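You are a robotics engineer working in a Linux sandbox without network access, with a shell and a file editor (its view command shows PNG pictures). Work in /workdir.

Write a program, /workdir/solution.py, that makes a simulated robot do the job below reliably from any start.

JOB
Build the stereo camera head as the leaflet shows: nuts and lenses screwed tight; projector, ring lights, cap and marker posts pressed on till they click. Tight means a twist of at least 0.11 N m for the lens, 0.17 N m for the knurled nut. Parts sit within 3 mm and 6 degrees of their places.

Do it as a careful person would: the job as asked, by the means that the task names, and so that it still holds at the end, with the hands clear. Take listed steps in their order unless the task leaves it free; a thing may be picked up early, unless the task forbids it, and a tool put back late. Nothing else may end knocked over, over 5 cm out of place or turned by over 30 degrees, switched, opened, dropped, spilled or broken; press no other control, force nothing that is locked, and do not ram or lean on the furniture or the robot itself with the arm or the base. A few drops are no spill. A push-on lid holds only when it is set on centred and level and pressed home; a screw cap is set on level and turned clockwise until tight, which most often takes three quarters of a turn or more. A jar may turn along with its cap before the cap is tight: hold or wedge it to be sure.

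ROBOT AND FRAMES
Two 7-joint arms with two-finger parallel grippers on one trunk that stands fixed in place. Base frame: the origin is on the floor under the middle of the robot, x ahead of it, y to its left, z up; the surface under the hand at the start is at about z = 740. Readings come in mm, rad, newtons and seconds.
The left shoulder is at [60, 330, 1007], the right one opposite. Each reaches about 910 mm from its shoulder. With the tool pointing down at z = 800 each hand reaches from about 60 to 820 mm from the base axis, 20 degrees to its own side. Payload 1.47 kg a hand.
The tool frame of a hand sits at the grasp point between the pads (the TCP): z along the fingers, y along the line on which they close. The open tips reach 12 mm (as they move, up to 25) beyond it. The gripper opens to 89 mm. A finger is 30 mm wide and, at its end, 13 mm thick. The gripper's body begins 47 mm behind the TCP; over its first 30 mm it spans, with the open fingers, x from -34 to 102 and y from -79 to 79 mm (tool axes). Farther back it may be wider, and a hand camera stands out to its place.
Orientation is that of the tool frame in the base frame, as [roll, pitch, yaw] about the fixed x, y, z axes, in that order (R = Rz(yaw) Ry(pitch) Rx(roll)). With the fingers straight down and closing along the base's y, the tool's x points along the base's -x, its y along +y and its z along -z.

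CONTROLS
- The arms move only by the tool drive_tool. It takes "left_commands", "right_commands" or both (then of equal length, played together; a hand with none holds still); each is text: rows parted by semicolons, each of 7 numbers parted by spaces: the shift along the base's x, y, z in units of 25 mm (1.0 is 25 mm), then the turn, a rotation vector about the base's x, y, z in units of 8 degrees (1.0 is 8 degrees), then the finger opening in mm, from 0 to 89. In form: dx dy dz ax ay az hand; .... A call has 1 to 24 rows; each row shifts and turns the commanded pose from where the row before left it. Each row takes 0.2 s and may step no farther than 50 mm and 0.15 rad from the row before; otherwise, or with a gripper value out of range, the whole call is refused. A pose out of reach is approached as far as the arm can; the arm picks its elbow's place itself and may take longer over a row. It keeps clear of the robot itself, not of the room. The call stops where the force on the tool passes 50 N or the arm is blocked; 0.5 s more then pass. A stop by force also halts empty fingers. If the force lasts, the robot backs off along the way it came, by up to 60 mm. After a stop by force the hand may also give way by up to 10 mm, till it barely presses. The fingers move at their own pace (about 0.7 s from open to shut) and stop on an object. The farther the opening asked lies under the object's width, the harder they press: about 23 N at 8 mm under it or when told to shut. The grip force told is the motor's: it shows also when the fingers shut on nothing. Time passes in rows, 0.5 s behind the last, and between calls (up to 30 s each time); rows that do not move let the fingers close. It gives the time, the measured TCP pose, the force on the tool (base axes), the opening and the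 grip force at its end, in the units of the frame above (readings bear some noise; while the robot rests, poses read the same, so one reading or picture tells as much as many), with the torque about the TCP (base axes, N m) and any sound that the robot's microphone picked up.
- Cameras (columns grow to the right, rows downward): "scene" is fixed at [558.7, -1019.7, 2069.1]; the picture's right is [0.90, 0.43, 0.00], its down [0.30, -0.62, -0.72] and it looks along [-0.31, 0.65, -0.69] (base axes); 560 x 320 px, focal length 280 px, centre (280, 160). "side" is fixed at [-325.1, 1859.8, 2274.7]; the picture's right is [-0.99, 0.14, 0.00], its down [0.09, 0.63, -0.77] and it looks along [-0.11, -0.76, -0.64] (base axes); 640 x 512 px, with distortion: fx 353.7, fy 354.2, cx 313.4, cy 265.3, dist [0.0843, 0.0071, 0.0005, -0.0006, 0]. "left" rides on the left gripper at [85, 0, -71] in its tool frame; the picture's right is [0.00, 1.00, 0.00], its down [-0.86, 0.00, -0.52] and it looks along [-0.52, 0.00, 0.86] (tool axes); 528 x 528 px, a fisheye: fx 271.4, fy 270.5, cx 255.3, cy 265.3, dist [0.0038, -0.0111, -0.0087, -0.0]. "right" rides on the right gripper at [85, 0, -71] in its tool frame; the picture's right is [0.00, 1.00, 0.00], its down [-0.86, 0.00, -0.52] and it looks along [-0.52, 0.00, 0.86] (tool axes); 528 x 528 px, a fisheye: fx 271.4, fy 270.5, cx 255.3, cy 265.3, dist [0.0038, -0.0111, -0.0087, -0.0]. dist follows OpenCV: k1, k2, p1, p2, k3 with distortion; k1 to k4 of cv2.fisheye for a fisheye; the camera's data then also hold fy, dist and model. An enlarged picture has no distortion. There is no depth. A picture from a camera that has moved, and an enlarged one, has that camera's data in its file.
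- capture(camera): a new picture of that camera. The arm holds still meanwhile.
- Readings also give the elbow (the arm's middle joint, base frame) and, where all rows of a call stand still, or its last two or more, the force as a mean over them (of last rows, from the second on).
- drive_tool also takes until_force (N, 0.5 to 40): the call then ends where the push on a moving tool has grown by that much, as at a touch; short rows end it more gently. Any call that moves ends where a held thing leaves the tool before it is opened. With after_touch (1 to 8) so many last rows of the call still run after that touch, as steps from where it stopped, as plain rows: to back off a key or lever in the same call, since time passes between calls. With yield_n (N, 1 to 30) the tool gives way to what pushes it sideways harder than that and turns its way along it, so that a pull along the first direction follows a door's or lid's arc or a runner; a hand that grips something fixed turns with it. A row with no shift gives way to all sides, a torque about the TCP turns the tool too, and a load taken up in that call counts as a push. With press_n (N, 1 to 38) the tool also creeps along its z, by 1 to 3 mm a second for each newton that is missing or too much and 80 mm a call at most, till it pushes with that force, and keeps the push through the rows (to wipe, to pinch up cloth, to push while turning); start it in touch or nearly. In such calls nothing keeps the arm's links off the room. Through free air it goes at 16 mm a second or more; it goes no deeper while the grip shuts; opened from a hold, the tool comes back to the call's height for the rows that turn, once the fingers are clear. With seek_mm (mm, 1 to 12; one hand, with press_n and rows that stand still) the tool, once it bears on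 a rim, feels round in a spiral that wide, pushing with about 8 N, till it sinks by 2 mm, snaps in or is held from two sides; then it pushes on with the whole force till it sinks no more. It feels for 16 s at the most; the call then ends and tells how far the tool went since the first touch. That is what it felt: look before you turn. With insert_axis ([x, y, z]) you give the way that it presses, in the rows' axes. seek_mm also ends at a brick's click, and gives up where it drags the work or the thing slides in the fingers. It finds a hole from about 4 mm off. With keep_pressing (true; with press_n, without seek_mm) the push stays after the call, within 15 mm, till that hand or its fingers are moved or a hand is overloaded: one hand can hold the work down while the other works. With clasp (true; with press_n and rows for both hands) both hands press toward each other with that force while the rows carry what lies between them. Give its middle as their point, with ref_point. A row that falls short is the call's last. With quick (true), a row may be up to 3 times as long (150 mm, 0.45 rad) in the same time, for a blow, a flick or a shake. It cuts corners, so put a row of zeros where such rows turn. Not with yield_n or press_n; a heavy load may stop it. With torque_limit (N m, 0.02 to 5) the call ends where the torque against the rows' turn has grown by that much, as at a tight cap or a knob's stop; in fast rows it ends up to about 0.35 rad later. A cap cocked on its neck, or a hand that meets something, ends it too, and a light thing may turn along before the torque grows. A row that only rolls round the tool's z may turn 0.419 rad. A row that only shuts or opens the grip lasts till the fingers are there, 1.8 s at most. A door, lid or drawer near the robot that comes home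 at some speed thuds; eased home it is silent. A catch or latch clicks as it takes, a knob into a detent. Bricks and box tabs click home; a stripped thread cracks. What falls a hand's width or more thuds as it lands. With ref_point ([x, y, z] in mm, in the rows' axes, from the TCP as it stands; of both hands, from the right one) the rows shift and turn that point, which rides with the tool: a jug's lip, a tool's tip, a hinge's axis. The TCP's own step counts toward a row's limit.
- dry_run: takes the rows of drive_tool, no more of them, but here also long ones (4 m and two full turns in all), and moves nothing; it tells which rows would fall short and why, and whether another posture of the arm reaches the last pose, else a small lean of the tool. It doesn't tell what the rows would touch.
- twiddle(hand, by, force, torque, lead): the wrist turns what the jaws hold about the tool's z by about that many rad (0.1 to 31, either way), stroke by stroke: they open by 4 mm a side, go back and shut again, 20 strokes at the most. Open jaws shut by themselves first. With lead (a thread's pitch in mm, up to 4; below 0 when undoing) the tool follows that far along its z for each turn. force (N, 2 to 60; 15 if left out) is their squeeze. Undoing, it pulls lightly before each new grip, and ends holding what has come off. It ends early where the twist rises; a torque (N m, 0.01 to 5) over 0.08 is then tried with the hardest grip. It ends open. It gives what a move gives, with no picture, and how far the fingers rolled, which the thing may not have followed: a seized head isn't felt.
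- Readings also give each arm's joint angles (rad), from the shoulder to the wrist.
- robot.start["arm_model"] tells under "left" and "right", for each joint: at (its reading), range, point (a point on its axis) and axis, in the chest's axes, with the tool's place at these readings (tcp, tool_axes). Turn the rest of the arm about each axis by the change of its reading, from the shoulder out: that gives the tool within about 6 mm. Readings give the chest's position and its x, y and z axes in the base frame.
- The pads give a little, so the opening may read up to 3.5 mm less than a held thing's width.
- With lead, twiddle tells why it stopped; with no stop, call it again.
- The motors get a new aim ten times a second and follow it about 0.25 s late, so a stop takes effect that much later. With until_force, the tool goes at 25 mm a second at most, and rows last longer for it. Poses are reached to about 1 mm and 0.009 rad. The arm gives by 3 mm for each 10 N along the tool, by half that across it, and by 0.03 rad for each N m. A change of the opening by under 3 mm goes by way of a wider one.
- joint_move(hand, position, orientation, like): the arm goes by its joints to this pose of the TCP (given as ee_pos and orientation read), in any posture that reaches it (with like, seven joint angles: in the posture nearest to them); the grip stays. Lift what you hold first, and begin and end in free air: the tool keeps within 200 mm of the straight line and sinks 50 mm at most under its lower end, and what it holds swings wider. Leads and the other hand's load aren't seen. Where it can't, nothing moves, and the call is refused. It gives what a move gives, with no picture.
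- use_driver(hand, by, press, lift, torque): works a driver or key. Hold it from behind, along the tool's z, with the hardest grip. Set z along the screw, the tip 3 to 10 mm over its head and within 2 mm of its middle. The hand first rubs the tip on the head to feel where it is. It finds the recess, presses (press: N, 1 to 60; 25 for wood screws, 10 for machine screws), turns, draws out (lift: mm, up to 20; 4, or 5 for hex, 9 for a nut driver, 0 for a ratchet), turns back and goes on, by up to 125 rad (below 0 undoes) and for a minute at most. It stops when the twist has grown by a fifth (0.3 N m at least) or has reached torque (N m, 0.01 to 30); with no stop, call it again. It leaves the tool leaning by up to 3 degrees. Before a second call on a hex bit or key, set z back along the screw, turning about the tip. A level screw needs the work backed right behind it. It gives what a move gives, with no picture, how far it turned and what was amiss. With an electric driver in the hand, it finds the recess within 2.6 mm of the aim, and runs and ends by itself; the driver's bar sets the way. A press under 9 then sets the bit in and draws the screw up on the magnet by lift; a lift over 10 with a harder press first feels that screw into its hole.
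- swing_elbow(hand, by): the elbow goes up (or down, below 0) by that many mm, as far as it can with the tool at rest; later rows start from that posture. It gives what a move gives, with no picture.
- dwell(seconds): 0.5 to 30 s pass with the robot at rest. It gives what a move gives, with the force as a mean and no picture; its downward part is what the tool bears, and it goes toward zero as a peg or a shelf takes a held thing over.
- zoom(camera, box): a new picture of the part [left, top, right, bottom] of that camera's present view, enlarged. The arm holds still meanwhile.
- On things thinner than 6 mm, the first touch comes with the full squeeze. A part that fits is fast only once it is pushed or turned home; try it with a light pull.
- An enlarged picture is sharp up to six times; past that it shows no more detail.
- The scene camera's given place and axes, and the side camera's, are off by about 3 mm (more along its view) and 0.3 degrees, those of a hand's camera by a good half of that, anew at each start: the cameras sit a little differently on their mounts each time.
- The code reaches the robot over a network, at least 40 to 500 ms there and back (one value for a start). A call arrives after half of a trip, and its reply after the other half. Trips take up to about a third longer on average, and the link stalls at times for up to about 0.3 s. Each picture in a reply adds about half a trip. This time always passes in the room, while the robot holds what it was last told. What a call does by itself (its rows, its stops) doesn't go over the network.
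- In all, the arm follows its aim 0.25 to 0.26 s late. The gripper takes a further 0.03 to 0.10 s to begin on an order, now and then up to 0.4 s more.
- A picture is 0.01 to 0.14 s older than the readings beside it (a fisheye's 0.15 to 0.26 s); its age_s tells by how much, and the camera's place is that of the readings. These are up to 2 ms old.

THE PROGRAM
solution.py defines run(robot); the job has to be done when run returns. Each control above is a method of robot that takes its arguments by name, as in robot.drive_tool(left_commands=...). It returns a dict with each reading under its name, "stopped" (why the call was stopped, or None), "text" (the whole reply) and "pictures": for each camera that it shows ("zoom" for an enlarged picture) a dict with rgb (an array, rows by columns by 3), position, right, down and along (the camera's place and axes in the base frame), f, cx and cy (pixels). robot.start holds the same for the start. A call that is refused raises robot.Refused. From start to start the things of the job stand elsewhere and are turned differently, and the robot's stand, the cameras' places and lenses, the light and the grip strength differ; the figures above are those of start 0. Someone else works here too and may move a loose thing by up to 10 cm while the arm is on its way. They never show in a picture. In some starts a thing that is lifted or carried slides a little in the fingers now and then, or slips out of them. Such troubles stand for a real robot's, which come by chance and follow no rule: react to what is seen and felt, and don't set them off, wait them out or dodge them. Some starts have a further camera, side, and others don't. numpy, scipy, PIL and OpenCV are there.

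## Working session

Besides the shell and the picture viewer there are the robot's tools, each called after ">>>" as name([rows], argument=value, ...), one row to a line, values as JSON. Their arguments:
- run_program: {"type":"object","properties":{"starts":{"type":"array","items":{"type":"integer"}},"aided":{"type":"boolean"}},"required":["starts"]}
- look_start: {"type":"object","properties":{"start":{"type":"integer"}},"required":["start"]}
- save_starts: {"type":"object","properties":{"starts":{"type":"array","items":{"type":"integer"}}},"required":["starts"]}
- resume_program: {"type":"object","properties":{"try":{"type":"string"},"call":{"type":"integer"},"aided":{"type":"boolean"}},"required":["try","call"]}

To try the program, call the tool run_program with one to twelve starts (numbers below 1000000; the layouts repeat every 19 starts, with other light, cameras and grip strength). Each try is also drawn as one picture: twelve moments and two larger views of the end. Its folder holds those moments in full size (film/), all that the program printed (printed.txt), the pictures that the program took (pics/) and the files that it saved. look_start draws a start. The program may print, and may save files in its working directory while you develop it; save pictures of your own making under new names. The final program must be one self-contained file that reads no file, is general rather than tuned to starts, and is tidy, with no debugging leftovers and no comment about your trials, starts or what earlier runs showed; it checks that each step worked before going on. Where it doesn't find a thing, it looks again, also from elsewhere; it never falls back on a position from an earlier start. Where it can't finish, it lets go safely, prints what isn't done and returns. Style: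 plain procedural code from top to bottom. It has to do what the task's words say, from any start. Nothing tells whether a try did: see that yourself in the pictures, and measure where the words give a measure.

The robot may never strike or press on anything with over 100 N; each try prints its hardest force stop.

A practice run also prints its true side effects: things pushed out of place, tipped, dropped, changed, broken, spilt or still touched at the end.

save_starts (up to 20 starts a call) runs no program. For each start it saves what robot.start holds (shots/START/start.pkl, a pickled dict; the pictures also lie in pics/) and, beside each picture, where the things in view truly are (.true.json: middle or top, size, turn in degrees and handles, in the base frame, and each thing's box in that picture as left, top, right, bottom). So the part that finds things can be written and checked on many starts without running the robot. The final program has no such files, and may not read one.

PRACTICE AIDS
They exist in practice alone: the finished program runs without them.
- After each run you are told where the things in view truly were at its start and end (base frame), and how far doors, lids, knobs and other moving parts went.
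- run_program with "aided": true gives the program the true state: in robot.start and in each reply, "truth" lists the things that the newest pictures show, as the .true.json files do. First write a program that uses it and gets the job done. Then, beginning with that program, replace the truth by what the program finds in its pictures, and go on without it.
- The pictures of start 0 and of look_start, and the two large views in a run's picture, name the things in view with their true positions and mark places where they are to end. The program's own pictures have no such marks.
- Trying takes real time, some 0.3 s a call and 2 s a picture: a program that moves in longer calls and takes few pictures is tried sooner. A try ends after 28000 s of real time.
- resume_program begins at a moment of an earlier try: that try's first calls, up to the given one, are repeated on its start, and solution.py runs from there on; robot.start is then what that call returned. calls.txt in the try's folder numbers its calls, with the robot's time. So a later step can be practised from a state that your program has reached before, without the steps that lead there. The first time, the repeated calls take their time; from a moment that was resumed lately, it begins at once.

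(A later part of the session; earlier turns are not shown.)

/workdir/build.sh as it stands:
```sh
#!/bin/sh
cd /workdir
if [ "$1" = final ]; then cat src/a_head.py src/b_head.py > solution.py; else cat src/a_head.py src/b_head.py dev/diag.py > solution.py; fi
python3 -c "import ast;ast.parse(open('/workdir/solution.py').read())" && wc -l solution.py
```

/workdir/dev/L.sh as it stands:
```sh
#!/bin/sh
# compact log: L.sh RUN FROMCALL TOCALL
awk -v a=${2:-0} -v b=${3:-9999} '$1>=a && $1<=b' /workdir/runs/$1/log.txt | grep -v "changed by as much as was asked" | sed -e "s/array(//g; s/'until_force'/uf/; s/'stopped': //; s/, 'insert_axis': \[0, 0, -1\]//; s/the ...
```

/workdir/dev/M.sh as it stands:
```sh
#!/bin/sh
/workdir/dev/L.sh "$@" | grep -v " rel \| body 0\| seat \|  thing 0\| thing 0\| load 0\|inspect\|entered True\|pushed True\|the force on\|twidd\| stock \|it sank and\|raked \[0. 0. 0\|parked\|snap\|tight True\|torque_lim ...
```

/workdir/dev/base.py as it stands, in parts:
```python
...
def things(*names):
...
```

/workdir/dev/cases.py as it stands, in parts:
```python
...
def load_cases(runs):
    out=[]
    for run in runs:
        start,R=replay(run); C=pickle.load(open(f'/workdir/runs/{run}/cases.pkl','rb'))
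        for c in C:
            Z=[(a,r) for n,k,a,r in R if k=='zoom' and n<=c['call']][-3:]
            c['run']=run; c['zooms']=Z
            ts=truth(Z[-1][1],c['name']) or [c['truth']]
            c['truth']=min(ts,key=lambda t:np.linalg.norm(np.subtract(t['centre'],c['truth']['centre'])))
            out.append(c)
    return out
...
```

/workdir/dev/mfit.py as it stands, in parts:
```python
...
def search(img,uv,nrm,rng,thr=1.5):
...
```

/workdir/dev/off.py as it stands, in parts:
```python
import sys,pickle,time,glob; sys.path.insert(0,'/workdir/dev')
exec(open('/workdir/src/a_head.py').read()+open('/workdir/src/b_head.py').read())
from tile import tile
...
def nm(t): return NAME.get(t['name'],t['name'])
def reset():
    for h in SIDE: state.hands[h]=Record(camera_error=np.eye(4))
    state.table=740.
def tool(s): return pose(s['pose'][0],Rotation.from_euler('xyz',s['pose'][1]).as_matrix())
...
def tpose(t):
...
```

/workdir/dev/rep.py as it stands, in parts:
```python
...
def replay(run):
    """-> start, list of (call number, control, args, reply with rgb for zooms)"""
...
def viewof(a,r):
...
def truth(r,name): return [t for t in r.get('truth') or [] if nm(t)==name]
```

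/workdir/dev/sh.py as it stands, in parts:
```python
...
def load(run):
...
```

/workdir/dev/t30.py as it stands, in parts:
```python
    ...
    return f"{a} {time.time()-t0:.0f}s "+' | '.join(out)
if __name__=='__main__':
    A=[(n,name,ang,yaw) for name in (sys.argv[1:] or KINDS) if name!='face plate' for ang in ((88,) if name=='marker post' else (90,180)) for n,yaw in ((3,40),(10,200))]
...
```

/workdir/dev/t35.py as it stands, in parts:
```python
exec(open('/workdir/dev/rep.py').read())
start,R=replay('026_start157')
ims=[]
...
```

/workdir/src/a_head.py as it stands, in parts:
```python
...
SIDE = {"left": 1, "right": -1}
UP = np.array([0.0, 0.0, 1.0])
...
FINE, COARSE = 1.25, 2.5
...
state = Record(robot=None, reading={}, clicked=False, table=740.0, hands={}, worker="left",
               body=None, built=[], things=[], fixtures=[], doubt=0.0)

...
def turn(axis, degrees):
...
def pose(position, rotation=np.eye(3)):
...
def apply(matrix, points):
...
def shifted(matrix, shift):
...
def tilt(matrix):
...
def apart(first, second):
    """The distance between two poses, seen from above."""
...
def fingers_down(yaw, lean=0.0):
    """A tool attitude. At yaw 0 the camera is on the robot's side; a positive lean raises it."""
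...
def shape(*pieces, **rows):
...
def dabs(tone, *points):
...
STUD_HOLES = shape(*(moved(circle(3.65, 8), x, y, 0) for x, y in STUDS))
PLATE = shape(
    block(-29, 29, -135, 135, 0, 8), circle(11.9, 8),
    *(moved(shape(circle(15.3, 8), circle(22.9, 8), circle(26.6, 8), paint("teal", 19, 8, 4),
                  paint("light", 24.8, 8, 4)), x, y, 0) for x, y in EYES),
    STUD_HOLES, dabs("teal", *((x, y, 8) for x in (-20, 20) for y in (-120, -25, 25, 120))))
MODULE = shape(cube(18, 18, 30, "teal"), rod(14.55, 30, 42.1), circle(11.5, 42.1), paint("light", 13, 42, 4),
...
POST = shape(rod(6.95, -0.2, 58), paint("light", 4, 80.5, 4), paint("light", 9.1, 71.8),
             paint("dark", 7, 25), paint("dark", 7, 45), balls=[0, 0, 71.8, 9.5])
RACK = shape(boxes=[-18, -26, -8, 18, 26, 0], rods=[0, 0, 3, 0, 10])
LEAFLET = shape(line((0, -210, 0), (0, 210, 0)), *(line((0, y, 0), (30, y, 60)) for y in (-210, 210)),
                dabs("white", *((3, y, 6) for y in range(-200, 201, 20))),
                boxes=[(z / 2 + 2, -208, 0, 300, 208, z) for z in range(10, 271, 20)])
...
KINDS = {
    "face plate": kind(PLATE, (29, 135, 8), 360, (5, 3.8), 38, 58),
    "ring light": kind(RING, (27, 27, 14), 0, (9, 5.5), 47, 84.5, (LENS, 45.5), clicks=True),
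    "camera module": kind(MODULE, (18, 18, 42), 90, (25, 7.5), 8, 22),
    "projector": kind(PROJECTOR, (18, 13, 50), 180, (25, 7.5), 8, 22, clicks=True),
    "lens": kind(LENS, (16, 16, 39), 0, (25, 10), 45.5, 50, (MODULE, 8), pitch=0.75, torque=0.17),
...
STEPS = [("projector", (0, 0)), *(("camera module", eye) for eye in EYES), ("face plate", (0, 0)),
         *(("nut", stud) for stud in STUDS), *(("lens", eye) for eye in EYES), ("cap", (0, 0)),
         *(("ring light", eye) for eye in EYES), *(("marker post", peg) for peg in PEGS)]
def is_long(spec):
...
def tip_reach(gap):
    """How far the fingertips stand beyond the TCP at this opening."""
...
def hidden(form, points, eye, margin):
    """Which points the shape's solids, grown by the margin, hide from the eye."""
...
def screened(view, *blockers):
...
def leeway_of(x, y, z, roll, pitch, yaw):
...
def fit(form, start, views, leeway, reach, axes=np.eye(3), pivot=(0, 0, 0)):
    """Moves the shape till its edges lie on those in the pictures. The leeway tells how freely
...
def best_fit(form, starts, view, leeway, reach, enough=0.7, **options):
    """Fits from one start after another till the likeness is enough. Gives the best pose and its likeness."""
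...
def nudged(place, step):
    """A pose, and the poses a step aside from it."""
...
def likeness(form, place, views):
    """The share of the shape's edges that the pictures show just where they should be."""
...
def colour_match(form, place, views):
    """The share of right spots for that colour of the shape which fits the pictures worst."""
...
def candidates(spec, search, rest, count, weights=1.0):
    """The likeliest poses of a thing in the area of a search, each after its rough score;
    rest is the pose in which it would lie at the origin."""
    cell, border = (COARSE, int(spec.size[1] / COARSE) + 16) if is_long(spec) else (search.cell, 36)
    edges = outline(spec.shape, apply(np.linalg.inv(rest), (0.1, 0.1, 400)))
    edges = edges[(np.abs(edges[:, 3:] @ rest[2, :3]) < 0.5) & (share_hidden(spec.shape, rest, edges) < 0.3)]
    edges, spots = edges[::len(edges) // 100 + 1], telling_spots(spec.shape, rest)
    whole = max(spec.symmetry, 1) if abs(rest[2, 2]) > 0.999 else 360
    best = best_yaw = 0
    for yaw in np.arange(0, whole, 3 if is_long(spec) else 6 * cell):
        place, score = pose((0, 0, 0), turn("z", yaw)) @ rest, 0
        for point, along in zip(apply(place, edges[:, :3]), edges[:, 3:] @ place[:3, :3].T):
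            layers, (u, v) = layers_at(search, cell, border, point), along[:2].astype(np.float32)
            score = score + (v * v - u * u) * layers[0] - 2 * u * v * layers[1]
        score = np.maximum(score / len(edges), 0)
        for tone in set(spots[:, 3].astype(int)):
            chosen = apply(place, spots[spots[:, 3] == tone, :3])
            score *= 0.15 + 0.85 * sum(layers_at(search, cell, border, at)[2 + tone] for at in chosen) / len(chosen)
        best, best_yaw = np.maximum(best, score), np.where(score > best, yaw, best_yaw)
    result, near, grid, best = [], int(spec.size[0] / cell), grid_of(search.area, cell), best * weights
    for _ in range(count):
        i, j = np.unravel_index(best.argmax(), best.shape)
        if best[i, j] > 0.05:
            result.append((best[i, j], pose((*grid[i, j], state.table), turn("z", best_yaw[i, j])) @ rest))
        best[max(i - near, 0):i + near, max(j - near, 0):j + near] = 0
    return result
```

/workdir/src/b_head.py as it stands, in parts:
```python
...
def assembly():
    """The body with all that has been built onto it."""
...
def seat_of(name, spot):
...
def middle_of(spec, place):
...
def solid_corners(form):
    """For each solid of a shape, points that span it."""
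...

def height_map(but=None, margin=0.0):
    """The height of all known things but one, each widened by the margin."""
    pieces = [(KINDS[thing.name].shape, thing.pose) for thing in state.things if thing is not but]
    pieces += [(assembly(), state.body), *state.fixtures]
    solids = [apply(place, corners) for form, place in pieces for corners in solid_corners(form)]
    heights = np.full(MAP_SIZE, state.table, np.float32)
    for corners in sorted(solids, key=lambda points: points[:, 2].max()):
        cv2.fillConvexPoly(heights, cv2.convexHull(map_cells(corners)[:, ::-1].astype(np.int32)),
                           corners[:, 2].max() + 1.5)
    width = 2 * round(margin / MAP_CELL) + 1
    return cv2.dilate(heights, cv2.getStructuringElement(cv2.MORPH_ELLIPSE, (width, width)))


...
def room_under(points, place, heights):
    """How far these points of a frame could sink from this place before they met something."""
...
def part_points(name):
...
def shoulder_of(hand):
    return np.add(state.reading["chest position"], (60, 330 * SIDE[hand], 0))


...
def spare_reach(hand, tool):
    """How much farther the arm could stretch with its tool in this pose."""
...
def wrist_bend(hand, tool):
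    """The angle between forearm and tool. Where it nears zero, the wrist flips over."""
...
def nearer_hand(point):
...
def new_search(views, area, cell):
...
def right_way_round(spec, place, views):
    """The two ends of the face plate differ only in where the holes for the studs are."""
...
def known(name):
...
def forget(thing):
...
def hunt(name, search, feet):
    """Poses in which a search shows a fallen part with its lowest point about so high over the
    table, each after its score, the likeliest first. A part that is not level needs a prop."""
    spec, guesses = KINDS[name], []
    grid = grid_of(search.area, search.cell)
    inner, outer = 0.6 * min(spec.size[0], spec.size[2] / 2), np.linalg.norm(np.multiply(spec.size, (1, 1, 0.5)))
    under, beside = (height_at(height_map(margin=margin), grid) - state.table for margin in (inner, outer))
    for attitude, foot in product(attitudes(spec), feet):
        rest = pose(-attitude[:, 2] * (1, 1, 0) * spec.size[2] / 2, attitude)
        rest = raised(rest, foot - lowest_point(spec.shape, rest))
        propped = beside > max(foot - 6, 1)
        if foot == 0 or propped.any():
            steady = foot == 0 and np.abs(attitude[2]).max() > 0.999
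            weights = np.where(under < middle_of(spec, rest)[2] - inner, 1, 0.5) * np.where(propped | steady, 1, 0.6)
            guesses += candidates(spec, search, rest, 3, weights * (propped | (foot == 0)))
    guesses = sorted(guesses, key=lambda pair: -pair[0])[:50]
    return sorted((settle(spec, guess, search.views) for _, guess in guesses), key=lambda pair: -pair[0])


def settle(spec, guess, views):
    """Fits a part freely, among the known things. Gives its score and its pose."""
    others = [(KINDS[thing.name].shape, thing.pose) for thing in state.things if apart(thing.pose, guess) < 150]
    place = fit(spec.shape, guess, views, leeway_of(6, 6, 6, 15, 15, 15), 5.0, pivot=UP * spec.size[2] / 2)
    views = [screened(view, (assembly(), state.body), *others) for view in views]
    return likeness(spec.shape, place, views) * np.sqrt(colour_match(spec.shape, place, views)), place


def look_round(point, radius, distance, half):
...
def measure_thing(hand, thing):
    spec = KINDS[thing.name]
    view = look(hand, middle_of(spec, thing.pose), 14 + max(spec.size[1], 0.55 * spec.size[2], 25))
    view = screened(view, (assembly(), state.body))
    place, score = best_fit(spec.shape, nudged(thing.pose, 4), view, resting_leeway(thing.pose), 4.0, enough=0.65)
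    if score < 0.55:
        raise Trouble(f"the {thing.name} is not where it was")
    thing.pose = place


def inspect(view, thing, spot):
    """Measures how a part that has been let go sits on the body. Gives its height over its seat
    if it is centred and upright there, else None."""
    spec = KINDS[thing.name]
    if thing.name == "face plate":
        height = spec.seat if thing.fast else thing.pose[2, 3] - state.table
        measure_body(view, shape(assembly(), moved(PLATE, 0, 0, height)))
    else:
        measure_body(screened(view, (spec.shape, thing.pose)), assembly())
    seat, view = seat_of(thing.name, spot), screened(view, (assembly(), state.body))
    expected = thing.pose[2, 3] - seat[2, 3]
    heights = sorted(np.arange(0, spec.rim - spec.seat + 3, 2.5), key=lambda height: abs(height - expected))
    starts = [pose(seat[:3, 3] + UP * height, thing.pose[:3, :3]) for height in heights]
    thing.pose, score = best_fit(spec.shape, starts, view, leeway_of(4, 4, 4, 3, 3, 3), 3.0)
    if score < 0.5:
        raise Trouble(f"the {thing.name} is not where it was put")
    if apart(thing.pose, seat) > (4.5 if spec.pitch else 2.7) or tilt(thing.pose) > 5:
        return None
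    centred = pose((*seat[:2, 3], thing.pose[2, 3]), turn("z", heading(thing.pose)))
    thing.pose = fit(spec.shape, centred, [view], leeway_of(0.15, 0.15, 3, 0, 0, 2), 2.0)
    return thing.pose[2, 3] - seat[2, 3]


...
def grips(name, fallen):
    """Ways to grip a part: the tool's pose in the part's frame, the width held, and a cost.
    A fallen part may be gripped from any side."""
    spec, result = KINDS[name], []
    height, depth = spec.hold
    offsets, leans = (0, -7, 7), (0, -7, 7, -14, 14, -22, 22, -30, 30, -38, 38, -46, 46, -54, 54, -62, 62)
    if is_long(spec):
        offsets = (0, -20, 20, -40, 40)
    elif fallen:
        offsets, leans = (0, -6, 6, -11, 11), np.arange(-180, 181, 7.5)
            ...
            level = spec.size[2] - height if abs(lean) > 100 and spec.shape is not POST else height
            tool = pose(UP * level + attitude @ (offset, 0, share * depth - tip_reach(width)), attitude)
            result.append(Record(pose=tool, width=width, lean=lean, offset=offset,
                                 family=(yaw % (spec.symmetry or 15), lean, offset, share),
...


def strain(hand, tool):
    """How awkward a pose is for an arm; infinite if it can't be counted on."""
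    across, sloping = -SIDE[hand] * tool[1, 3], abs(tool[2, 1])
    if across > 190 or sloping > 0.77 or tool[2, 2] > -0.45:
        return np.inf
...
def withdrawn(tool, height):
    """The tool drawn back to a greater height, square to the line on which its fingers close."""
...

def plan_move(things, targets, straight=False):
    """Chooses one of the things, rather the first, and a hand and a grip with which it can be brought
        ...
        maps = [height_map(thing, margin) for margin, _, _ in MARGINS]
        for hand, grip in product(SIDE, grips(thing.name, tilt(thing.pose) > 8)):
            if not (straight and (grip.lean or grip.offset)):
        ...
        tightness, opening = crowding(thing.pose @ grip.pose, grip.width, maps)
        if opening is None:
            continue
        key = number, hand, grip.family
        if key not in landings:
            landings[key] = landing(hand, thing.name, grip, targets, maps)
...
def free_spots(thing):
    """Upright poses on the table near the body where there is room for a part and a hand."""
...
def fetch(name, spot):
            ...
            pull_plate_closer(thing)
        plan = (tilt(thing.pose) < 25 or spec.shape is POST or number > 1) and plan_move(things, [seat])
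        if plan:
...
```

View /workdir/v/a.png

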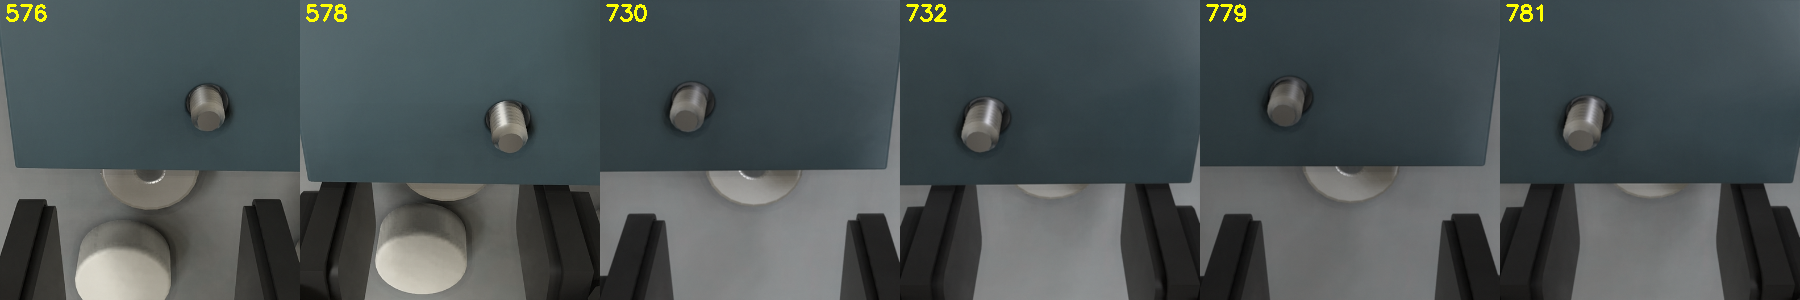

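```bash
cd /workdir; export OMP_NUM_THREADS=1 OPENBLAS_NUM_THREADS=1; cat > dev/ed.py <<'E'
A,B,D='/workdir/src/a_head.py','/workdir/src/b_head.py','/workdir/dev/diag.py'
def sub(path, old, new):
    s=open(path).read(); assert s.count(old)==1,(s.count(old),old); open(path,'w').write(s.replace(old,new))
E
python3 - <<'E'
exec(open('/workdir/dev/ed.py').read())
sub(A,'''    STUD_HOLES, dabs("teal", *((x, y, 8) for x in (-20, 20) for y in (-120, -25, 25, 120))))''',
'''    STUD_HOLES, dabs("teal", *product((-20, 20), (-120, -25, 25, 120), (0, 8))))''')
sub(B,'''def height_map(but=None, margin=0.0):
    """The height of all known things but one, each widened by the margin."""
    pieces = [(KINDS[thing.name].shape, thing.pose) for thing in state.things if thing is not but]
    pieces += [(assembly(), state.body), *state.fixtures]
    solids = [apply(place, corners) for form, place in pieces for corners in solid_corners(form)]
''','''def pieces(but=None):
    """The shapes and poses of all known things but one."""
    loose = [(KINDS[thing.name].shape, thing.pose) for thing in state.things if thing is not but]
    return [(assembly(), state.body), *loose, *state.fixtures]


def pieces_near(place, but=None):
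    return [(form, at) for form, at in pieces(but) if apart(at, place) < (260 if len(form["boxes"]) > 1 else 160)]


def share_buried(form, place):
    """The share of a shape's edges that would lie in the table or in a known thing."""
    points = apply(place, form["edges"][:, :3])
    buried = points[:, 2] < state.table - 4
    for other, at in pieces_near(place):
        local = apply(np.linalg.inv(at), points)
        buried |= hidden(other, local, local + 0.01, -1.5)
    return buried.mean()


def height_map(but=None, margin=0.0):
    """The height of all known things but one, each widened by the margin."""
    solids = [apply(place, corners) for form, place in pieces(but) for corners in solid_corners(form)]
''')
sub(B,'''    guesses = sorted(guesses, key=lambda pair: -pair[0])[:50]
    return sorted((settle(spec, guess, search.views) for _, guess in guesses), key=lambda pair: -pair[0])
''','''    guesses.sort(key=lambda pair: -pair[0] * (1 - share_buried(spec.shape, pair[1])))
    return sorted((settle(spec, guess, search.views) for _, guess in guesses[:50]), key=lambda pair: -pair[0])
''')
sub(B,'''    others = [(KINDS[thing.name].shape, thing.pose) for thing in state.things if apart(thing.pose, guess) < 150]
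    place = fit(spec.shape, guess, views, leeway_of(6, 6, 6, 15, 15, 15), 5.0, pivot=UP * spec.size[2] / 2)
    views = [screened(view, (assembly(), state.body), *others) for view in views]
    return likeness(spec.shape, place, views) * np.sqrt(colour_match(spec.shape, place, views)), place
''','''    place = fit(spec.shape, guess, views, leeway_of(6, 6, 6, 15, 15, 15), 5.0, pivot=UP * spec.size[2] / 2)
    views = [screened(view, *pieces_near(place)) for view in views]
    room = np.interp(share_buried(spec.shape, place), (0.2, 0.6), (1, 0.3))
    return room * likeness(spec.shape, place, views) * np.sqrt(colour_match(spec.shape, place, views)), place
''')
sub(B,'''    view = screened(view, (assembly(), state.body))
    place, score = best_fit(spec.shape, nudged(thing.pose, 4)''','''    view = screened(view, *pieces_near(thing.pose, thing))
    place, score = best_fit(spec.shape, nudged(thing.pose, 4)''')
sub(B,'''    thing.pose, score = best_fit(spec.shape, starts, view, leeway_of(4, 4, 4, 3, 3, 3), 3.0)''',
'''    thing.pose, score = best_fit(spec.shape, [*starts, thing.pose], view, leeway_of(4, 4, 4, 3, 3, 3), 3.0)''')
sub(B,'''    across, sloping = -SIDE[hand] * tool[1, 3], abs(tool[2, 1])
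''','''    across, sloping = (-SIDE[hand] * apply(tool, [(0, 0, 0), (0, 0, -200)])[:, 1]).max(), abs(tool[2, 1])
''')
sub(B,'''def plan_move(things''','''def is_in_view(hand, tool, thing, heights):
    """Whether the hand's camera has a free view of the part from just over this pose."""
    eye = (withdrawn(tool, 20) @ state.hands[hand].mount)[:3, 3]
    return room_under(np.linspace(middle_of(KINDS[thing.name], thing.pose), eye, 30)[4:], np.eye(4), heights) > 0


def plan_move(things''')
sub(B,'''        if opening is None:
            continue
        key =''','''        if opening is None:
            continue
        tightness += 0 if is_in_view(hand, thing.pose @ grip.pose, thing, maps[-1]) else 50
        key =''')
sub(B,'''    A fallen part may be gripped from any side."""''','''    A fallen part may be gripped from any side; a fallen plate needs a deep grip."""''')
sub(B,'''    offsets, leans = (0, -7, 7), (0, -7, 7, -14, 14, -22, 22, -30, 30, -38, 38, -46, 46, -54, 54, -62, 62)
    if is_long(spec):
        offsets = (0, -20, 20, -40, 40)
''','''    offsets, leans = (0, -7, 7), (0, -7, 7, -14, 14, -22, 22, -30, 30, -38, 38, -46, 46, -54, 54, -62, 62)
    if is_long(spec):
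        offsets, depth = (0, -20, 20, -40, 40), depth + 14 * fallen
''')
sub(B,'''grips(thing.name, tilt(thing.pose) > 8)''','''grips(thing.name, tilt(thing.pose) > 10)''')
sub(B,'''        plan = (tilt(thing.pose) < 25 or spec.shape is POST or number > 1) and plan_move(things, [seat])''',
'''        plan = (tilt(thing.pose) < 25 or spec.shape in (POST, PLATE) or number > 1) and plan_move(things, [seat])''')
E
grep -n "spec.shape in" src/b_head.py; cat > dev/t36.py <<'E'
exec(open('/workdir/dev/rep.py').read())
import multiprocessing as mp
def setup(run,c,R):
    reset(); state.reading={'chest position':[0,0,1007.]}
    for h in SIDE: state.hands[h].camera_error=c['errors'][h]; state.hands[h].mount=pose((85,0,-71))
    state.body=c['body']; state.built=c['built']; state.fixtures=[(LEAFLET if f=='leaflet' else RACK,p) for f,p in c['fixtures']]
    state.things=[Record(name=n,pose=p,fast=False) for n,p in c['things']]
    Z=[(a,r) for n,k,a,r in R if k=='zoom' and n<=c['call']][-c['count']:]
    return new_search([viewof(a,r) for a,r in Z],c['area'],COARSE),[(t['centre'],t['tilt']) for t in truth(Z[-1][1],c['name'])]
def job(a):
    run,call=a
    start,R=replay(run); c=[c for c in pickle.load(open(f'/workdir/runs/{run}/cases.pkl','rb')) if c['call']==call][0]
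    S,T=setup(run,c,R); t0=time.time(); r=hunt(c['name'],S,c['feet']); spec=KINDS[c['name']]
    return f"{a} {c['name']} {time.time()-t0:.0f}s {T}\n   "+' '.join(str((round(float(s),2),middle_of(spec,p).round().astype(int).tolist(),round(tilt(p)),round(share_buried(spec.shape,p),2))) for s,p in r[:4])
if __name__=='__main__':
    A=[tuple(x.split(':')) for x in sys.argv[1:]]; A=[('026_start'+r,int(c)) for r,c in A]
    with mp.Pool(2) as P:
        for r in P.imap(job,A): print(r.replace('np.float64',''),flush=True)
E
python3 dev/t36.py 154:297 157:564 157:571 157:613 157:620 157:914 157:1038 157:357 162:165 153:359 153:88 157:1308 157:227
```

```text
993:        plan = (tilt(thing.pose) < 25 or spec.shape in (POST, PLATE) or number > 1) and plan_move(things, [seat])
('026_start154', 297) face plate 374s [([589.0, -99.0, 780.0], 31)]
   (0.86, [589, -99, 781], 31, (0.0)) (0.79, [589, -99, 781], 31, (0.0)) (0.2, [498, -122, 867], 84, (0.0)) (0.2, [690, -125, 851], 83, (0.0))
('026_start157', 564) lens 14s [([360.0, 208.0, 756.0], 91), ([399.0, -183.0, 756.0], 90)]
   (0.61, [360, 208, 756], 90, (0.0)) (0.61, [360, 208, 756], 90, (0.0)) (0.45, [486, 65, 826], 29, (0.0)) (0.38, [363, 208, 760], 32, (0.0))
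('026_start157', 571) lens 13s [([360.0, 208.0, 756.0], 91), ([399.0, -183.0, 756.0], 90)]
   (0.24, [503, 159, 783], 149, (0.21)) (0.22, [507, 156, 793], 154, (0.18)) (0.21, [507, 154, 781], 22, (0.3)) (0.21, [494, 144, 787], 157, (0.21))
('026_start157', 613) lens 14s [([360.0, 208.0, 756.0], 91), ([399.0, -183.0, 756.0], 90)]
   (0.69, [360, 208, 756], 91, (0.0)) (0.51, [359, 207, 758], 94, (0.0)) (0.45, [358, 207, 756], 101, (0.0)) (0.32, [365, 201, 761], 56, (0.0))
('026_start157', 620) lens 9s [([360.0, 208.0, 756.0], 91), ([399.0, -183.0, 756.0], 90)]
   (0.29, [503, 23, 781], 153, (0.25)) (0.22, [488, 19, 785], 28, (0.24)) (0.22, [505, 21, 794], 150, (0.21)) (0.21, [505, 21, 785], 28, (0.22))
('026_start157', 914) lens 16s [([360.0, 208.0, 756.0], 91), ([376.0, -92.0, 759.0], 0)]
   (0.64, [377, -92, 760], 1, (0.0)) (0.43, [376, -92, 765], 162, (0.09)) (0.41, [376, -92, 764], 178, (0.0)) (0.41, [376, -92, 764], 178, (0.0))
('026_start157', 1038) lens 17s [([360.0, 208.0, 756.0], 91), ([376.0, -92.0, 759.0], 0)]
   (0.48, [377, -92, 764], 177, (0.0)) (0.41, [377, -92, 765], 164, (0.08)) (0.38, [376, -92, 763], 14, (0.18)) (0.36, [376, -92, 764], 178, (0.0))
('026_start157', 357) camera module 26s [([499.0, 160.0, 779.0], 41), ([495.0, 27.0, 769.0], 0)]
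   (0.66, [499, 160, 780], 41, (0.1)) (0.65, [499, 160, 780], 41, (0.1)) (0.36, [618, 266, 758], 176, (0.03)) (0.35, [500, 158, 777], 117, (0.16))
('026_start162', 165) camera module 28s [([329.0, 292.0, 761.0], 0), ([445.0, -73.0, 774.0], 47)]
   (0.79, [445, -73, 775], 47, (0.14)) (0.42, [548, -54, 758], 167, (0.19)) (0.4, [445, -73, 777], 123, (0.19)) (0.39, [548, -47, 759], 167, (0.07))
('026_start153', 359) nut 15s [([763.0, 245.0, 748.0], 0), ([545.0, -127.0, 798.0], 41)]
   (0.69, [545, -127, 799], 42, (0.0)) (0.5, [542, -127, 796], 18, (0.01)) (0.44, [542, -126, 801], 140, (0.0)) (0.43, [423, -13, 832], 42, (0.01))
('026_start153', 88) projector 50s [([531.0, 8.0, 787.0], 0)]
   (0.81, [531, 8, 789], 0, (0.0)) (0.81, [531, 8, 789], 0, (0.0)) (0.56, [531, 8, 768], 179, (0.27)) (0.56, [531, 8, 768], 179, (0.27))
('026_start157', 1308) marker post 19s [([360.0, 150.0, 789.0], 0), ([390.0, 109.0, 753.0], 97), ([543.0, 62.0, 789.0], 0)]
   (0.54, [389, 109, 757], 103, (0.0)) (0.54, [391, 110, 753], 99, (0.0)) (0.53, [391, 109, 753], 99, (0.0)) (0.51, [391, 109, 754], 97, (0.0))
('026_start157', 227) camera module 27s [([492.0, 150.0, 783.0], 0), ([495.0, 27.0, 769.0], 0)]
   (0.57, [492, 151, 783], 0, (0.0)) (0.32, [627, 269, 758], 117, (0.15)) (0.29, [618, 266, 758], 176, (0.03)) (0.28, [497, 156, 780], 99, (0.0))
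```

```bash
cd /workdir; dev/L.sh 026_start157 1012 1070 600 | grep "stock\|examined\|plan\|back"; dev/L.sh 026_start157 950 972 600 | grep "stock\|examined\|plan\|back"
```

```text
1012 2738 examined lens 0.65 [494.5 27.2 772.7] tilt 179 E [-118.5 -119.2 -13.7] yaw -180.0 tilt 0 cpu 14
1012 2738 stock [('ring', [403, 302], 0), ('ring', [566, -110], 0), ('lens', [375, -92], 0), ('mark', [360, 31], 0), ('mark', [359, 91], 0), ('mark', [361, 151], 0), ('cap', [485, -110], 0), ('lens', [494, 28], 179)] body [493.9 91.6 740. ] 0.6
1012 2738 plan None
1012 2738 !! back off there is no way to get at the lens score 0.56 [([360.0, 208.0, 756.0], 91), ([376.0, -92.0, 759.0], 0)]
1046 2858 examined lens 0.7 [376. -92.3 759.5] tilt 0 E [-0. 0.3 -0.5] yaw -180.0 tilt 0 cpu 12
1046 2858 stock [('ring', [566, -109], 0), ('ring', [402, 301], 0), ('lens', [376, -91], 0), ('mark', [360, 31], 0), ('mark', [360, 91], 0), ('mark', [361, 150], 0), ('cap', [485, -110], 0), ('lens', [376, -92], 0)] body [494. 91.3 740. ] 0.6
1046 2858 plan None
1046 2858 plan None
1046 2858 !! back off there is no way to get at the lens score 0.77 [([360.0, 208.0, 756.0], 91), ([376.0, -92.0, 759.0], 0)]
1070 2956 examined lens 0.61 [360.7 208.4 756.6] tilt 91 E [-0.7 -0.4 -0.6] yaw -72.0 tilt 91 cpu 14
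1070 2956 stock [('ring', [402, 301], 0), ('ring', [566, -109], 0), ('lens', [376, -91], 0), ('mark', [360, 31], 0), ('mark', [360, 91], 0), ('mark', [361, 151], 0), ('cap', [485, -110], 0), ('lens', [380, 213], 91)] body [494. 91.5 740. ] 0.5
1070 2956 plan ('left', 199, (0.0, -105.0, 11.0, 0.65), 'tilt', 91, 90, 'at', [379.7, 212.9, 757. ]), 'yaw', -167, '->', 91, 44, 48)
 965 2562 examined lens 0.35 [377. -93.2 763.1] tilt 174 E [-1. 1.2 -4.1] yaw -180.0 tilt 0 cpu 12
 972 2591 examined lens 0.6 [494.8 27.1 772.8] tilt 178 E [-118.8 -119.1 -13.8] yaw -180.0 tilt 0 cpu 13
 972 2591 stock [('ring', [402, 302], 0), ('ring', [566, -110], 0), ('lens', [376, -92], 0), ('mark', [360, 31], 0), ('mark', [359, 91], 0), ('mark', [361, 151], 0), ('cap', [485, -110], 0), ('lens', [494, 28], 178)] body [494. 91.7 740. ] 0.6
 972 2591 plan None
```

```bash
cd /workdir; export OMP_NUM_THREADS=1 OPENBLAS_NUM_THREADS=1; python3 - <<'E'
exec(open('/workdir/dev/ed.py').read())
sub(B,'''spec.shape in (POST, PLATE) or number > 1) and''','''name in ("marker post", "face plate") or number > 1) and''')
sub(B,'''< (260 if len(form["boxes"]) > 1 else 160)]''','''< 260]''')
sub(B,'''def share_buried(form, place):
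    """The share of a shape's edges that would lie in the table or in a known thing."""
    points = apply(place, form["edges"][:, :3])
    buried = points[:, 2] < state.table - 4
    for other, at in pieces_near(place):
        local = apply(np.linalg.inv(at), points)
        buried |= hidden(other, local, local + 0.01, -1.5)
''','''def share_buried(spec, place):
    """The share of a part's edges that would lie in the table or in a known thing."""
    edges = spec.shape["edges"][:, :3]
    points = apply(place, edges + 2 * np.sign(UP * spec.size[2] / 2 - edges))
    buried = points[:, 2] < state.table - 2
    for form, at in pieces_near(place):
        local = apply(np.linalg.inv(at), points)
        buried |= hidden(form, local, local + 0.01, 0.0)
''')
sub(B,'share_buried(spec.shape, pair[1])','share_buried(spec, pair[1])')
sub(B,'share_buried(spec.shape, place)','share_buried(spec, place)')
sub(A,'''    whole = max(spec.symmetry, 1) if abs(rest[2, 2]) > 0.999 else 360
''','''    whole = 180 if spec.shape is PLATE else max(spec.symmetry, 1) if abs(rest[2, 2]) > 0.999 else 360
''')
E
sed -i 's/share_buried(spec.shape,p)/share_buried(spec,p)/' dev/t36.py; python3 dev/t36.py 154:297 157:564 157:571 157:914 157:1038 157:1046 157:357 162:165 153:359 153:88 157:227 162:328
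```

```text
('026_start154', 297) face plate 207s [([589.0, -99.0, 780.0], 31)]
   (0.79, [589, -99, 781], 31, (0.0)) (0.79, [589, -99, 781], 31, (0.0)) (0.27, [690, -103, 814], 81, (0.0)) (0.26, [670, -65, 835], 83, (0.04))
('026_start157', 564) lens 17s [([360.0, 208.0, 756.0], 91), ([399.0, -183.0, 756.0], 90)]
   (0.61, [360, 208, 756], 90, (0.0)) (0.61, [360, 208, 756], 90, (0.0)) (0.45, [486, 65, 826], 29, (0.0)) (0.38, [363, 208, 760], 32, (0.0))
('026_start157', 571) lens 13s [([360.0, 208.0, 756.0], 91), ([399.0, -183.0, 756.0], 90)]
   (0.2, [494, 144, 787], 157, (0.23)) (0.19, [505, 150, 794], 127, (0.22)) (0.19, [496, 154, 807], 149, (0.12)) (0.19, [507, 156, 793], 154, (0.29))
('026_start157', 914) lens 18s [([360.0, 208.0, 756.0], 91), ([376.0, -92.0, 759.0], 0)]
   (0.29, [368, 176, 767], 61, (0.0)) (0.23, [503, 24, 781], 149, (0.38)) (0.23, [387, 170, 783], 92, (0.0)) (0.23, [365, 167, 777], 80, (0.09))
('026_start157', 1038) lens 15s [([360.0, 208.0, 756.0], 91), ([376.0, -92.0, 759.0], 0)]
   (0.27, [345, 181, 767], 58, (0.0)) (0.25, [367, 177, 770], 64, (0.0)) (0.24, [364, 168, 773], 82, (0.07)) (0.24, [368, 180, 760], 129, (0.06))
('026_start157', 1046) lens 13s [([360.0, 208.0, 756.0], 91), ([376.0, -92.0, 759.0], 0)]
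   (0.2, [376, -92, 760], 1, (1.0)) (0.17, [383, -86, 794], 26, (0.15)) (0.14, [385, -89, 784], 124, (0.07)) (0.13, [370, -88, 791], 25, (0.27))
('026_start157', 357) camera module 28s [([499.0, 160.0, 779.0], 41), ([495.0, 27.0, 769.0], 0)]
   (0.66, [499, 160, 780], 41, (0.09)) (0.65, [499, 160, 780], 41, (0.09)) (0.36, [618, 266, 758], 176, (0.0)) (0.35, [500, 158, 777], 117, (0.13))
('026_start162', 165) camera module 30s [([329.0, 292.0, 761.0], 0), ([445.0, -73.0, 774.0], 47)]
   (0.79, [445, -73, 775], 47, (0.14)) (0.4, [445, -73, 777], 123, (0.14)) (0.39, [548, -47, 759], 167, (0.19)) (0.38, [548, -54, 758], 167, (0.25))
('026_start153', 359) nut 16s [([763.0, 245.0, 748.0], 0), ([545.0, -127.0, 798.0], 41)]
   (0.69, [545, -127, 799], 42, (0.0)) (0.5, [542, -127, 796], 18, (0.0)) (0.44, [542, -126, 801], 140, (0.0)) (0.43, [423, -13, 832], 42, (0.03))
('026_start153', 88) projector 45s [([531.0, 8.0, 787.0], 0)]
   (0.81, [531, 8, 789], 0, (0.0)) (0.81, [531, 8, 789], 0, (0.0)) (0.56, [531, 8, 768], 179, (0.27)) (0.56, [531, 8, 768], 179, (0.27))
('026_start157', 227) camera module 27s [([492.0, 150.0, 783.0], 0), ([495.0, 27.0, 769.0], 0)]
   (0.57, [492, 151, 783], 0, (0.0)) (0.29, [618, 266, 758], 176, (0.0)) (0.29, [627, 269, 758], 117, (0.26)) (0.28, [497, 156, 780], 99, (0.0))
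('026_start162', 328) face plate 187s [([519.0, -18.0, 754.0], 21)]
   (0.93, [519, -18, 755], 21, (0.0)) (0.93, [519, -18, 755], 21, (0.0)) (0.93, [519, -18, 755], 21, (0.0)) (0.45, [545, 113, 836], 96, (0.0))
```

```bash
cd /workdir; export OMP_NUM_THREADS=1 OPENBLAS_NUM_THREADS=1; sed -i 's/state.hands\[h\]=Record(camera_error=np.eye(4))/state.hands[h]=Record(camera_error=np.eye(4),mount=pose((85,0,-71)))/' dev/off.py; cat > dev/t37.py <<'E'
exec(open('/workdir/dev/t36.py').read().split("def job")[0])
for run,call,mid,yaw,along,across in (('026_start154',297,None,0,0,0),('026_start162',328,None,0,0,0)):
    start,R=replay(run); c=[c for c in pickle.load(open(f'/workdir/runs/{run}/cases.pkl','rb')) if c['call']==call][0]
    S,T=setup(run,c,R); spec=KINDS['face plate']
    best=(0,None)
    for yaw in ((175+90,) if '154' in run else (5,)):
      for al in (-15,0,15):
        for ac in (-25,25):
            at=turn('z',yaw)@turn('x',al)@turn('y',ac)
            g=pose(np.array(T[0][0])-at[:,2]*4,at); best=max(best,settle(spec,g,S.views),key=lambda p:p[0])
    print(best[0],tilt(best[1]),best[1][2,:3])
    th=Record(name='face plate',pose=right_way_round(spec,best[1],S.views),fast=False); state.things.append(th)
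    p=plan_move([th],[seat_of('face plate',(0,0))]); print(p and (p.hand,p.cost,p.grip.family,p.opening,p.release, 180-tilt(th.pose@p.grip.pose)))
    p=plan_move([th],free_spots(th)); print(p and (p.hand,p.cost,p.grip.family,p.opening,p.release))
E
python3 dev/t37.py; time python3 dev/t12.py | cut -c1-300
```

```text
0.8650084168067652 31.00430095310332 [ 0.49 -0.17  0.86]
('right', np.float64(52.25761384989225), (270, 0, -20, 1), 74, 74, np.float64(31.004300953103325))
('right', np.float64(73.64922364499512), (270, 14, 20, 0.3), 74, 74)
0.9319661469048136 20.94290841812148 [-0.36  0.    0.93]
('right', np.float64(70.87369729258526), (270, -14, -40, 0.3), 74, 74, np.float64(24.99895624621334))
('right', np.float64(68.7110923872869), (270, -14, -40, 0.3), 74, 74)
0 22s face plate:l c69 (38, 20, 1) op16/16 sp19 | nut:l c24 (7, 0, 1) op16/16 sp188 | nut:r c16 (7, 0, 1) op16/16 sp170 | ring light:r c12 (7, 0, 1) op16/16 sp53
1 19s nut:l c20 (7, 0, 1) op16/16 sp45
2 14s 
3 21s face plate:l c34 (0, -40, 1) op16/16 sp18 | nut:l c13 (7, 0, 1) op16/16 sp72 | lens:r c21 (14, 0, 1) op16/16 sp58 | cap:r c31 (7, 0, 1) op16/7 sp52 | ring light:r c14 (7, 0, 1) op16/16 sp262
4 20s nut:l c17 (7, 0, 1) op16/16 sp115
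5 21s nut:l c52 (14, -7, 0.65) op16/12 sp121
6 15s 
7 14s nut:l c16 (-7, 0, 1) op12/16 sp283
8 13s face plate:r c34 (0, -40, 1) op16/16 sp22
9 14s camera module:r c29 (14, 0, 0.65) op16/16 sp57 | nut:r c17 (7, 0, 1) op16/16 sp374
10 13s 
11 12s face plate:l c8 (0, -20, 1) op16/16 sp51
12 11s face plate:l c63 (-30, -20, 1) op16/16 sp27 | nut:r c17 (7, 0, 1) op16/16 sp239
13 10s cap:r c32 (7, 0, 1) op16/7 sp54
14 13s face plate:r c56 (22, 20, 1) op16/16 sp15 | lens:l c19 (7, 0, 1) op16/16 sp43
15 12s nut:r c17 (7, 0, 1) op16/16 sp176 | lens:r c14 (7, 0, 1) op16/16 sp55
16 11s face plate:r c34 (0, -40, 1) op16/16 sp19 | nut:l c24 (7, 0, 1) op16/16 sp169 | nut:r c16 (7, 0, 1) op16/16 sp239
17 13s camera module:l c27 (14, 0, 0.65) op16/16 sp62 | face plate:NONE relay None | nut:l c13 (7, 0, 1) op16/16 sp256 | lens:r c14 (7, 0, 1) op16/16 sp114
18 12s nut:r c19 (-7, 0, 1) op12/16 sp288
real	2m24.089s
user	4m35.715s
sys	0m1.554s
```

```bash
cd /workdir; export OMP_NUM_THREADS=1 OPENBLAS_NUM_THREADS=1; python3 - <<'E'
exec(open('/workdir/dev/ed.py').read())
sub(B,'''        offsets, depth = (0, -20, 20, -40, 40), depth + 14 * fallen
''','''        offsets, height = (0, -20, 20, -40, 40), height - 5 * fallen
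''')
sub(B,'''            tool = pose(UP * level + attitude @ (offset, 0, share * depth - tip_reach(width)), attitude)
''','''            tip = UP * level + attitude @ (offset, 0, share * depth)
            if is_long(spec):
                tip = np.array([0, offset, level - share * depth + 15 * abs(attitude[2, 0])])
            tool = pose(tip - attitude[:, 2] * tip_reach(width), attitude)
''')
E
python3 dev/t37.py; cat > dev/t38.py <<'E'
exec(open('/workdir/dev/off.py').read())
import multiprocessing as mp
L=pickle.load(open('/workdir/dev/layouts.pkl','rb'))
def job(n):
    reset(); state.reading={'chest position':[0,0,1007.]}; state.built=[]; out=[]
    state.body=tpose([t for t in L[n] if nm(t)=='body'][0])
    state.things=[Record(name=nm(t),pose=tpose(t)) for t in L[n] if nm(t) in KINDS and nm(t)!='body']
    state.fixtures=[(RACK,pose(t.pose[:3,3])) for t in state.things if t.name=='marker post']
    for name,spot in STEPS[:3]: forget(known(name)[0]); state.built.append((name,spot))
    thing=known('face plate')[0]
    hand = nearer_hand(thing.pose[:3, 3])
    outward = thing.pose[:3, 0] * np.sign(thing.pose[0, 0])
    upright = pose(thing.pose[:3, 3] + UP * 50, fingers_down(0))
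    heights, pull = height_map(thing, 8), 0
    while spare_reach(hand, shifted(upright, -pull * outward)) < 45 and pull < 120:
        ahead = shifted(thing.pose, -(pull + 22) * outward)
        if room_under(part_points(thing.name), ahead, heights) < -2: break
        pull += 4
    if pull>=15: thing.pose=shifted(thing.pose,-pull*outward)
    p=plan_move([thing],[seat_of('face plate',(0,0))])
    if not p: return f"{n} pull {pull} NONE"
    a,b=thing.pose@p.grip.pose,p.target@p.grip.pose
    return f"{n} pull {pull} {p.hand} c{p.cost:.0f} {p.grip.family} spare {spare_reach(p.hand,a):.0f} {spare_reach(p.hand,b):.0f} bend {wrist_bend(p.hand,a):.0f} {wrist_bend(p.hand,b):.0f}"
with mp.Pool(2) as P: print('\n'.join(P.map(job,range(19))))
E
python3 dev/t38.py
```

```text
0.8650084168067652 31.00430095310332 [ 0.49 -0.17  0.86]
('right', np.float64(48.24064188312577), (270, 7, 0, 1), 74, 74, np.float64(29.43308494939305))
None
0.9319661469048136 20.94290841812148 [-0.36  0.    0.93]
None
None
0 pull 24 left c38 (90, 14, 0, 1) spare 20 118 bend 57 41
1 pull 24 right c6 (270, 0, 0, 1) spare 47 138 bend 57 47
2 pull 0 right c5 (270, 0, 0, 1) spare 106 232 bend 47 38
3 pull 32 left c14 (90, 7, 0, 1) spare 41 126 bend 54 45
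4 pull 0 left c7 (90, 0, 0, 1) spare 165 265 bend 39 35
5 pull 0 left c1 (90, 0, 0, 1) spare 138 222 bend 43 39
6 pull 0 left c4 (90, 0, 0, 1) spare 55 167 bend 55 44
7 pull 12 left c20 (90, 0, 0, 1) spare 30 222 bend 60 39
8 pull 24 right c17 (270, 7, 0, 1) spare 41 129 bend 55 43
9 pull 0 left c12 (90, 0, 0, 1) spare 34 154 bend 59 45
10 pull 0 left c3 (90, 0, 0, 1) spare 155 205 bend 40 40
11 pull 8 left c8 (90, 0, 20, 1) spare 51 207 bend 56 40
12 pull 64 right c21 (270, 0, 0, 1) spare 34 109 bend 59 50
13 pull 4 left c11 (270, 0, 0, 1) spare 44 154 bend 57 45
14 pull 60 right c7 (270, 0, 0, 1) spare 45 138 bend 57 47
15 pull 4 left c6 (90, 0, 0, 1) spare 44 154 bend 57 45
16 pull 16 right c21 (270, 7, 0, 1) spare 32 112 bend 57 46
17 pull 48 left c54 (90, -14, -40, 1) spare 24 53 bend 57 68
18 pull 0 right c1 (270, 0, 0, 1) spare 102 232 bend 47 38
```

```bash
cd /workdir; ./build.sh; python3 -m pyflakes solution.py 2>&1 | head; cp src/a_head.py dev/a_v5.py; cp src/b_head.py dev/b_v5.py
```

```text
1751 solution.py
python3.13: No module named pyflakes
```

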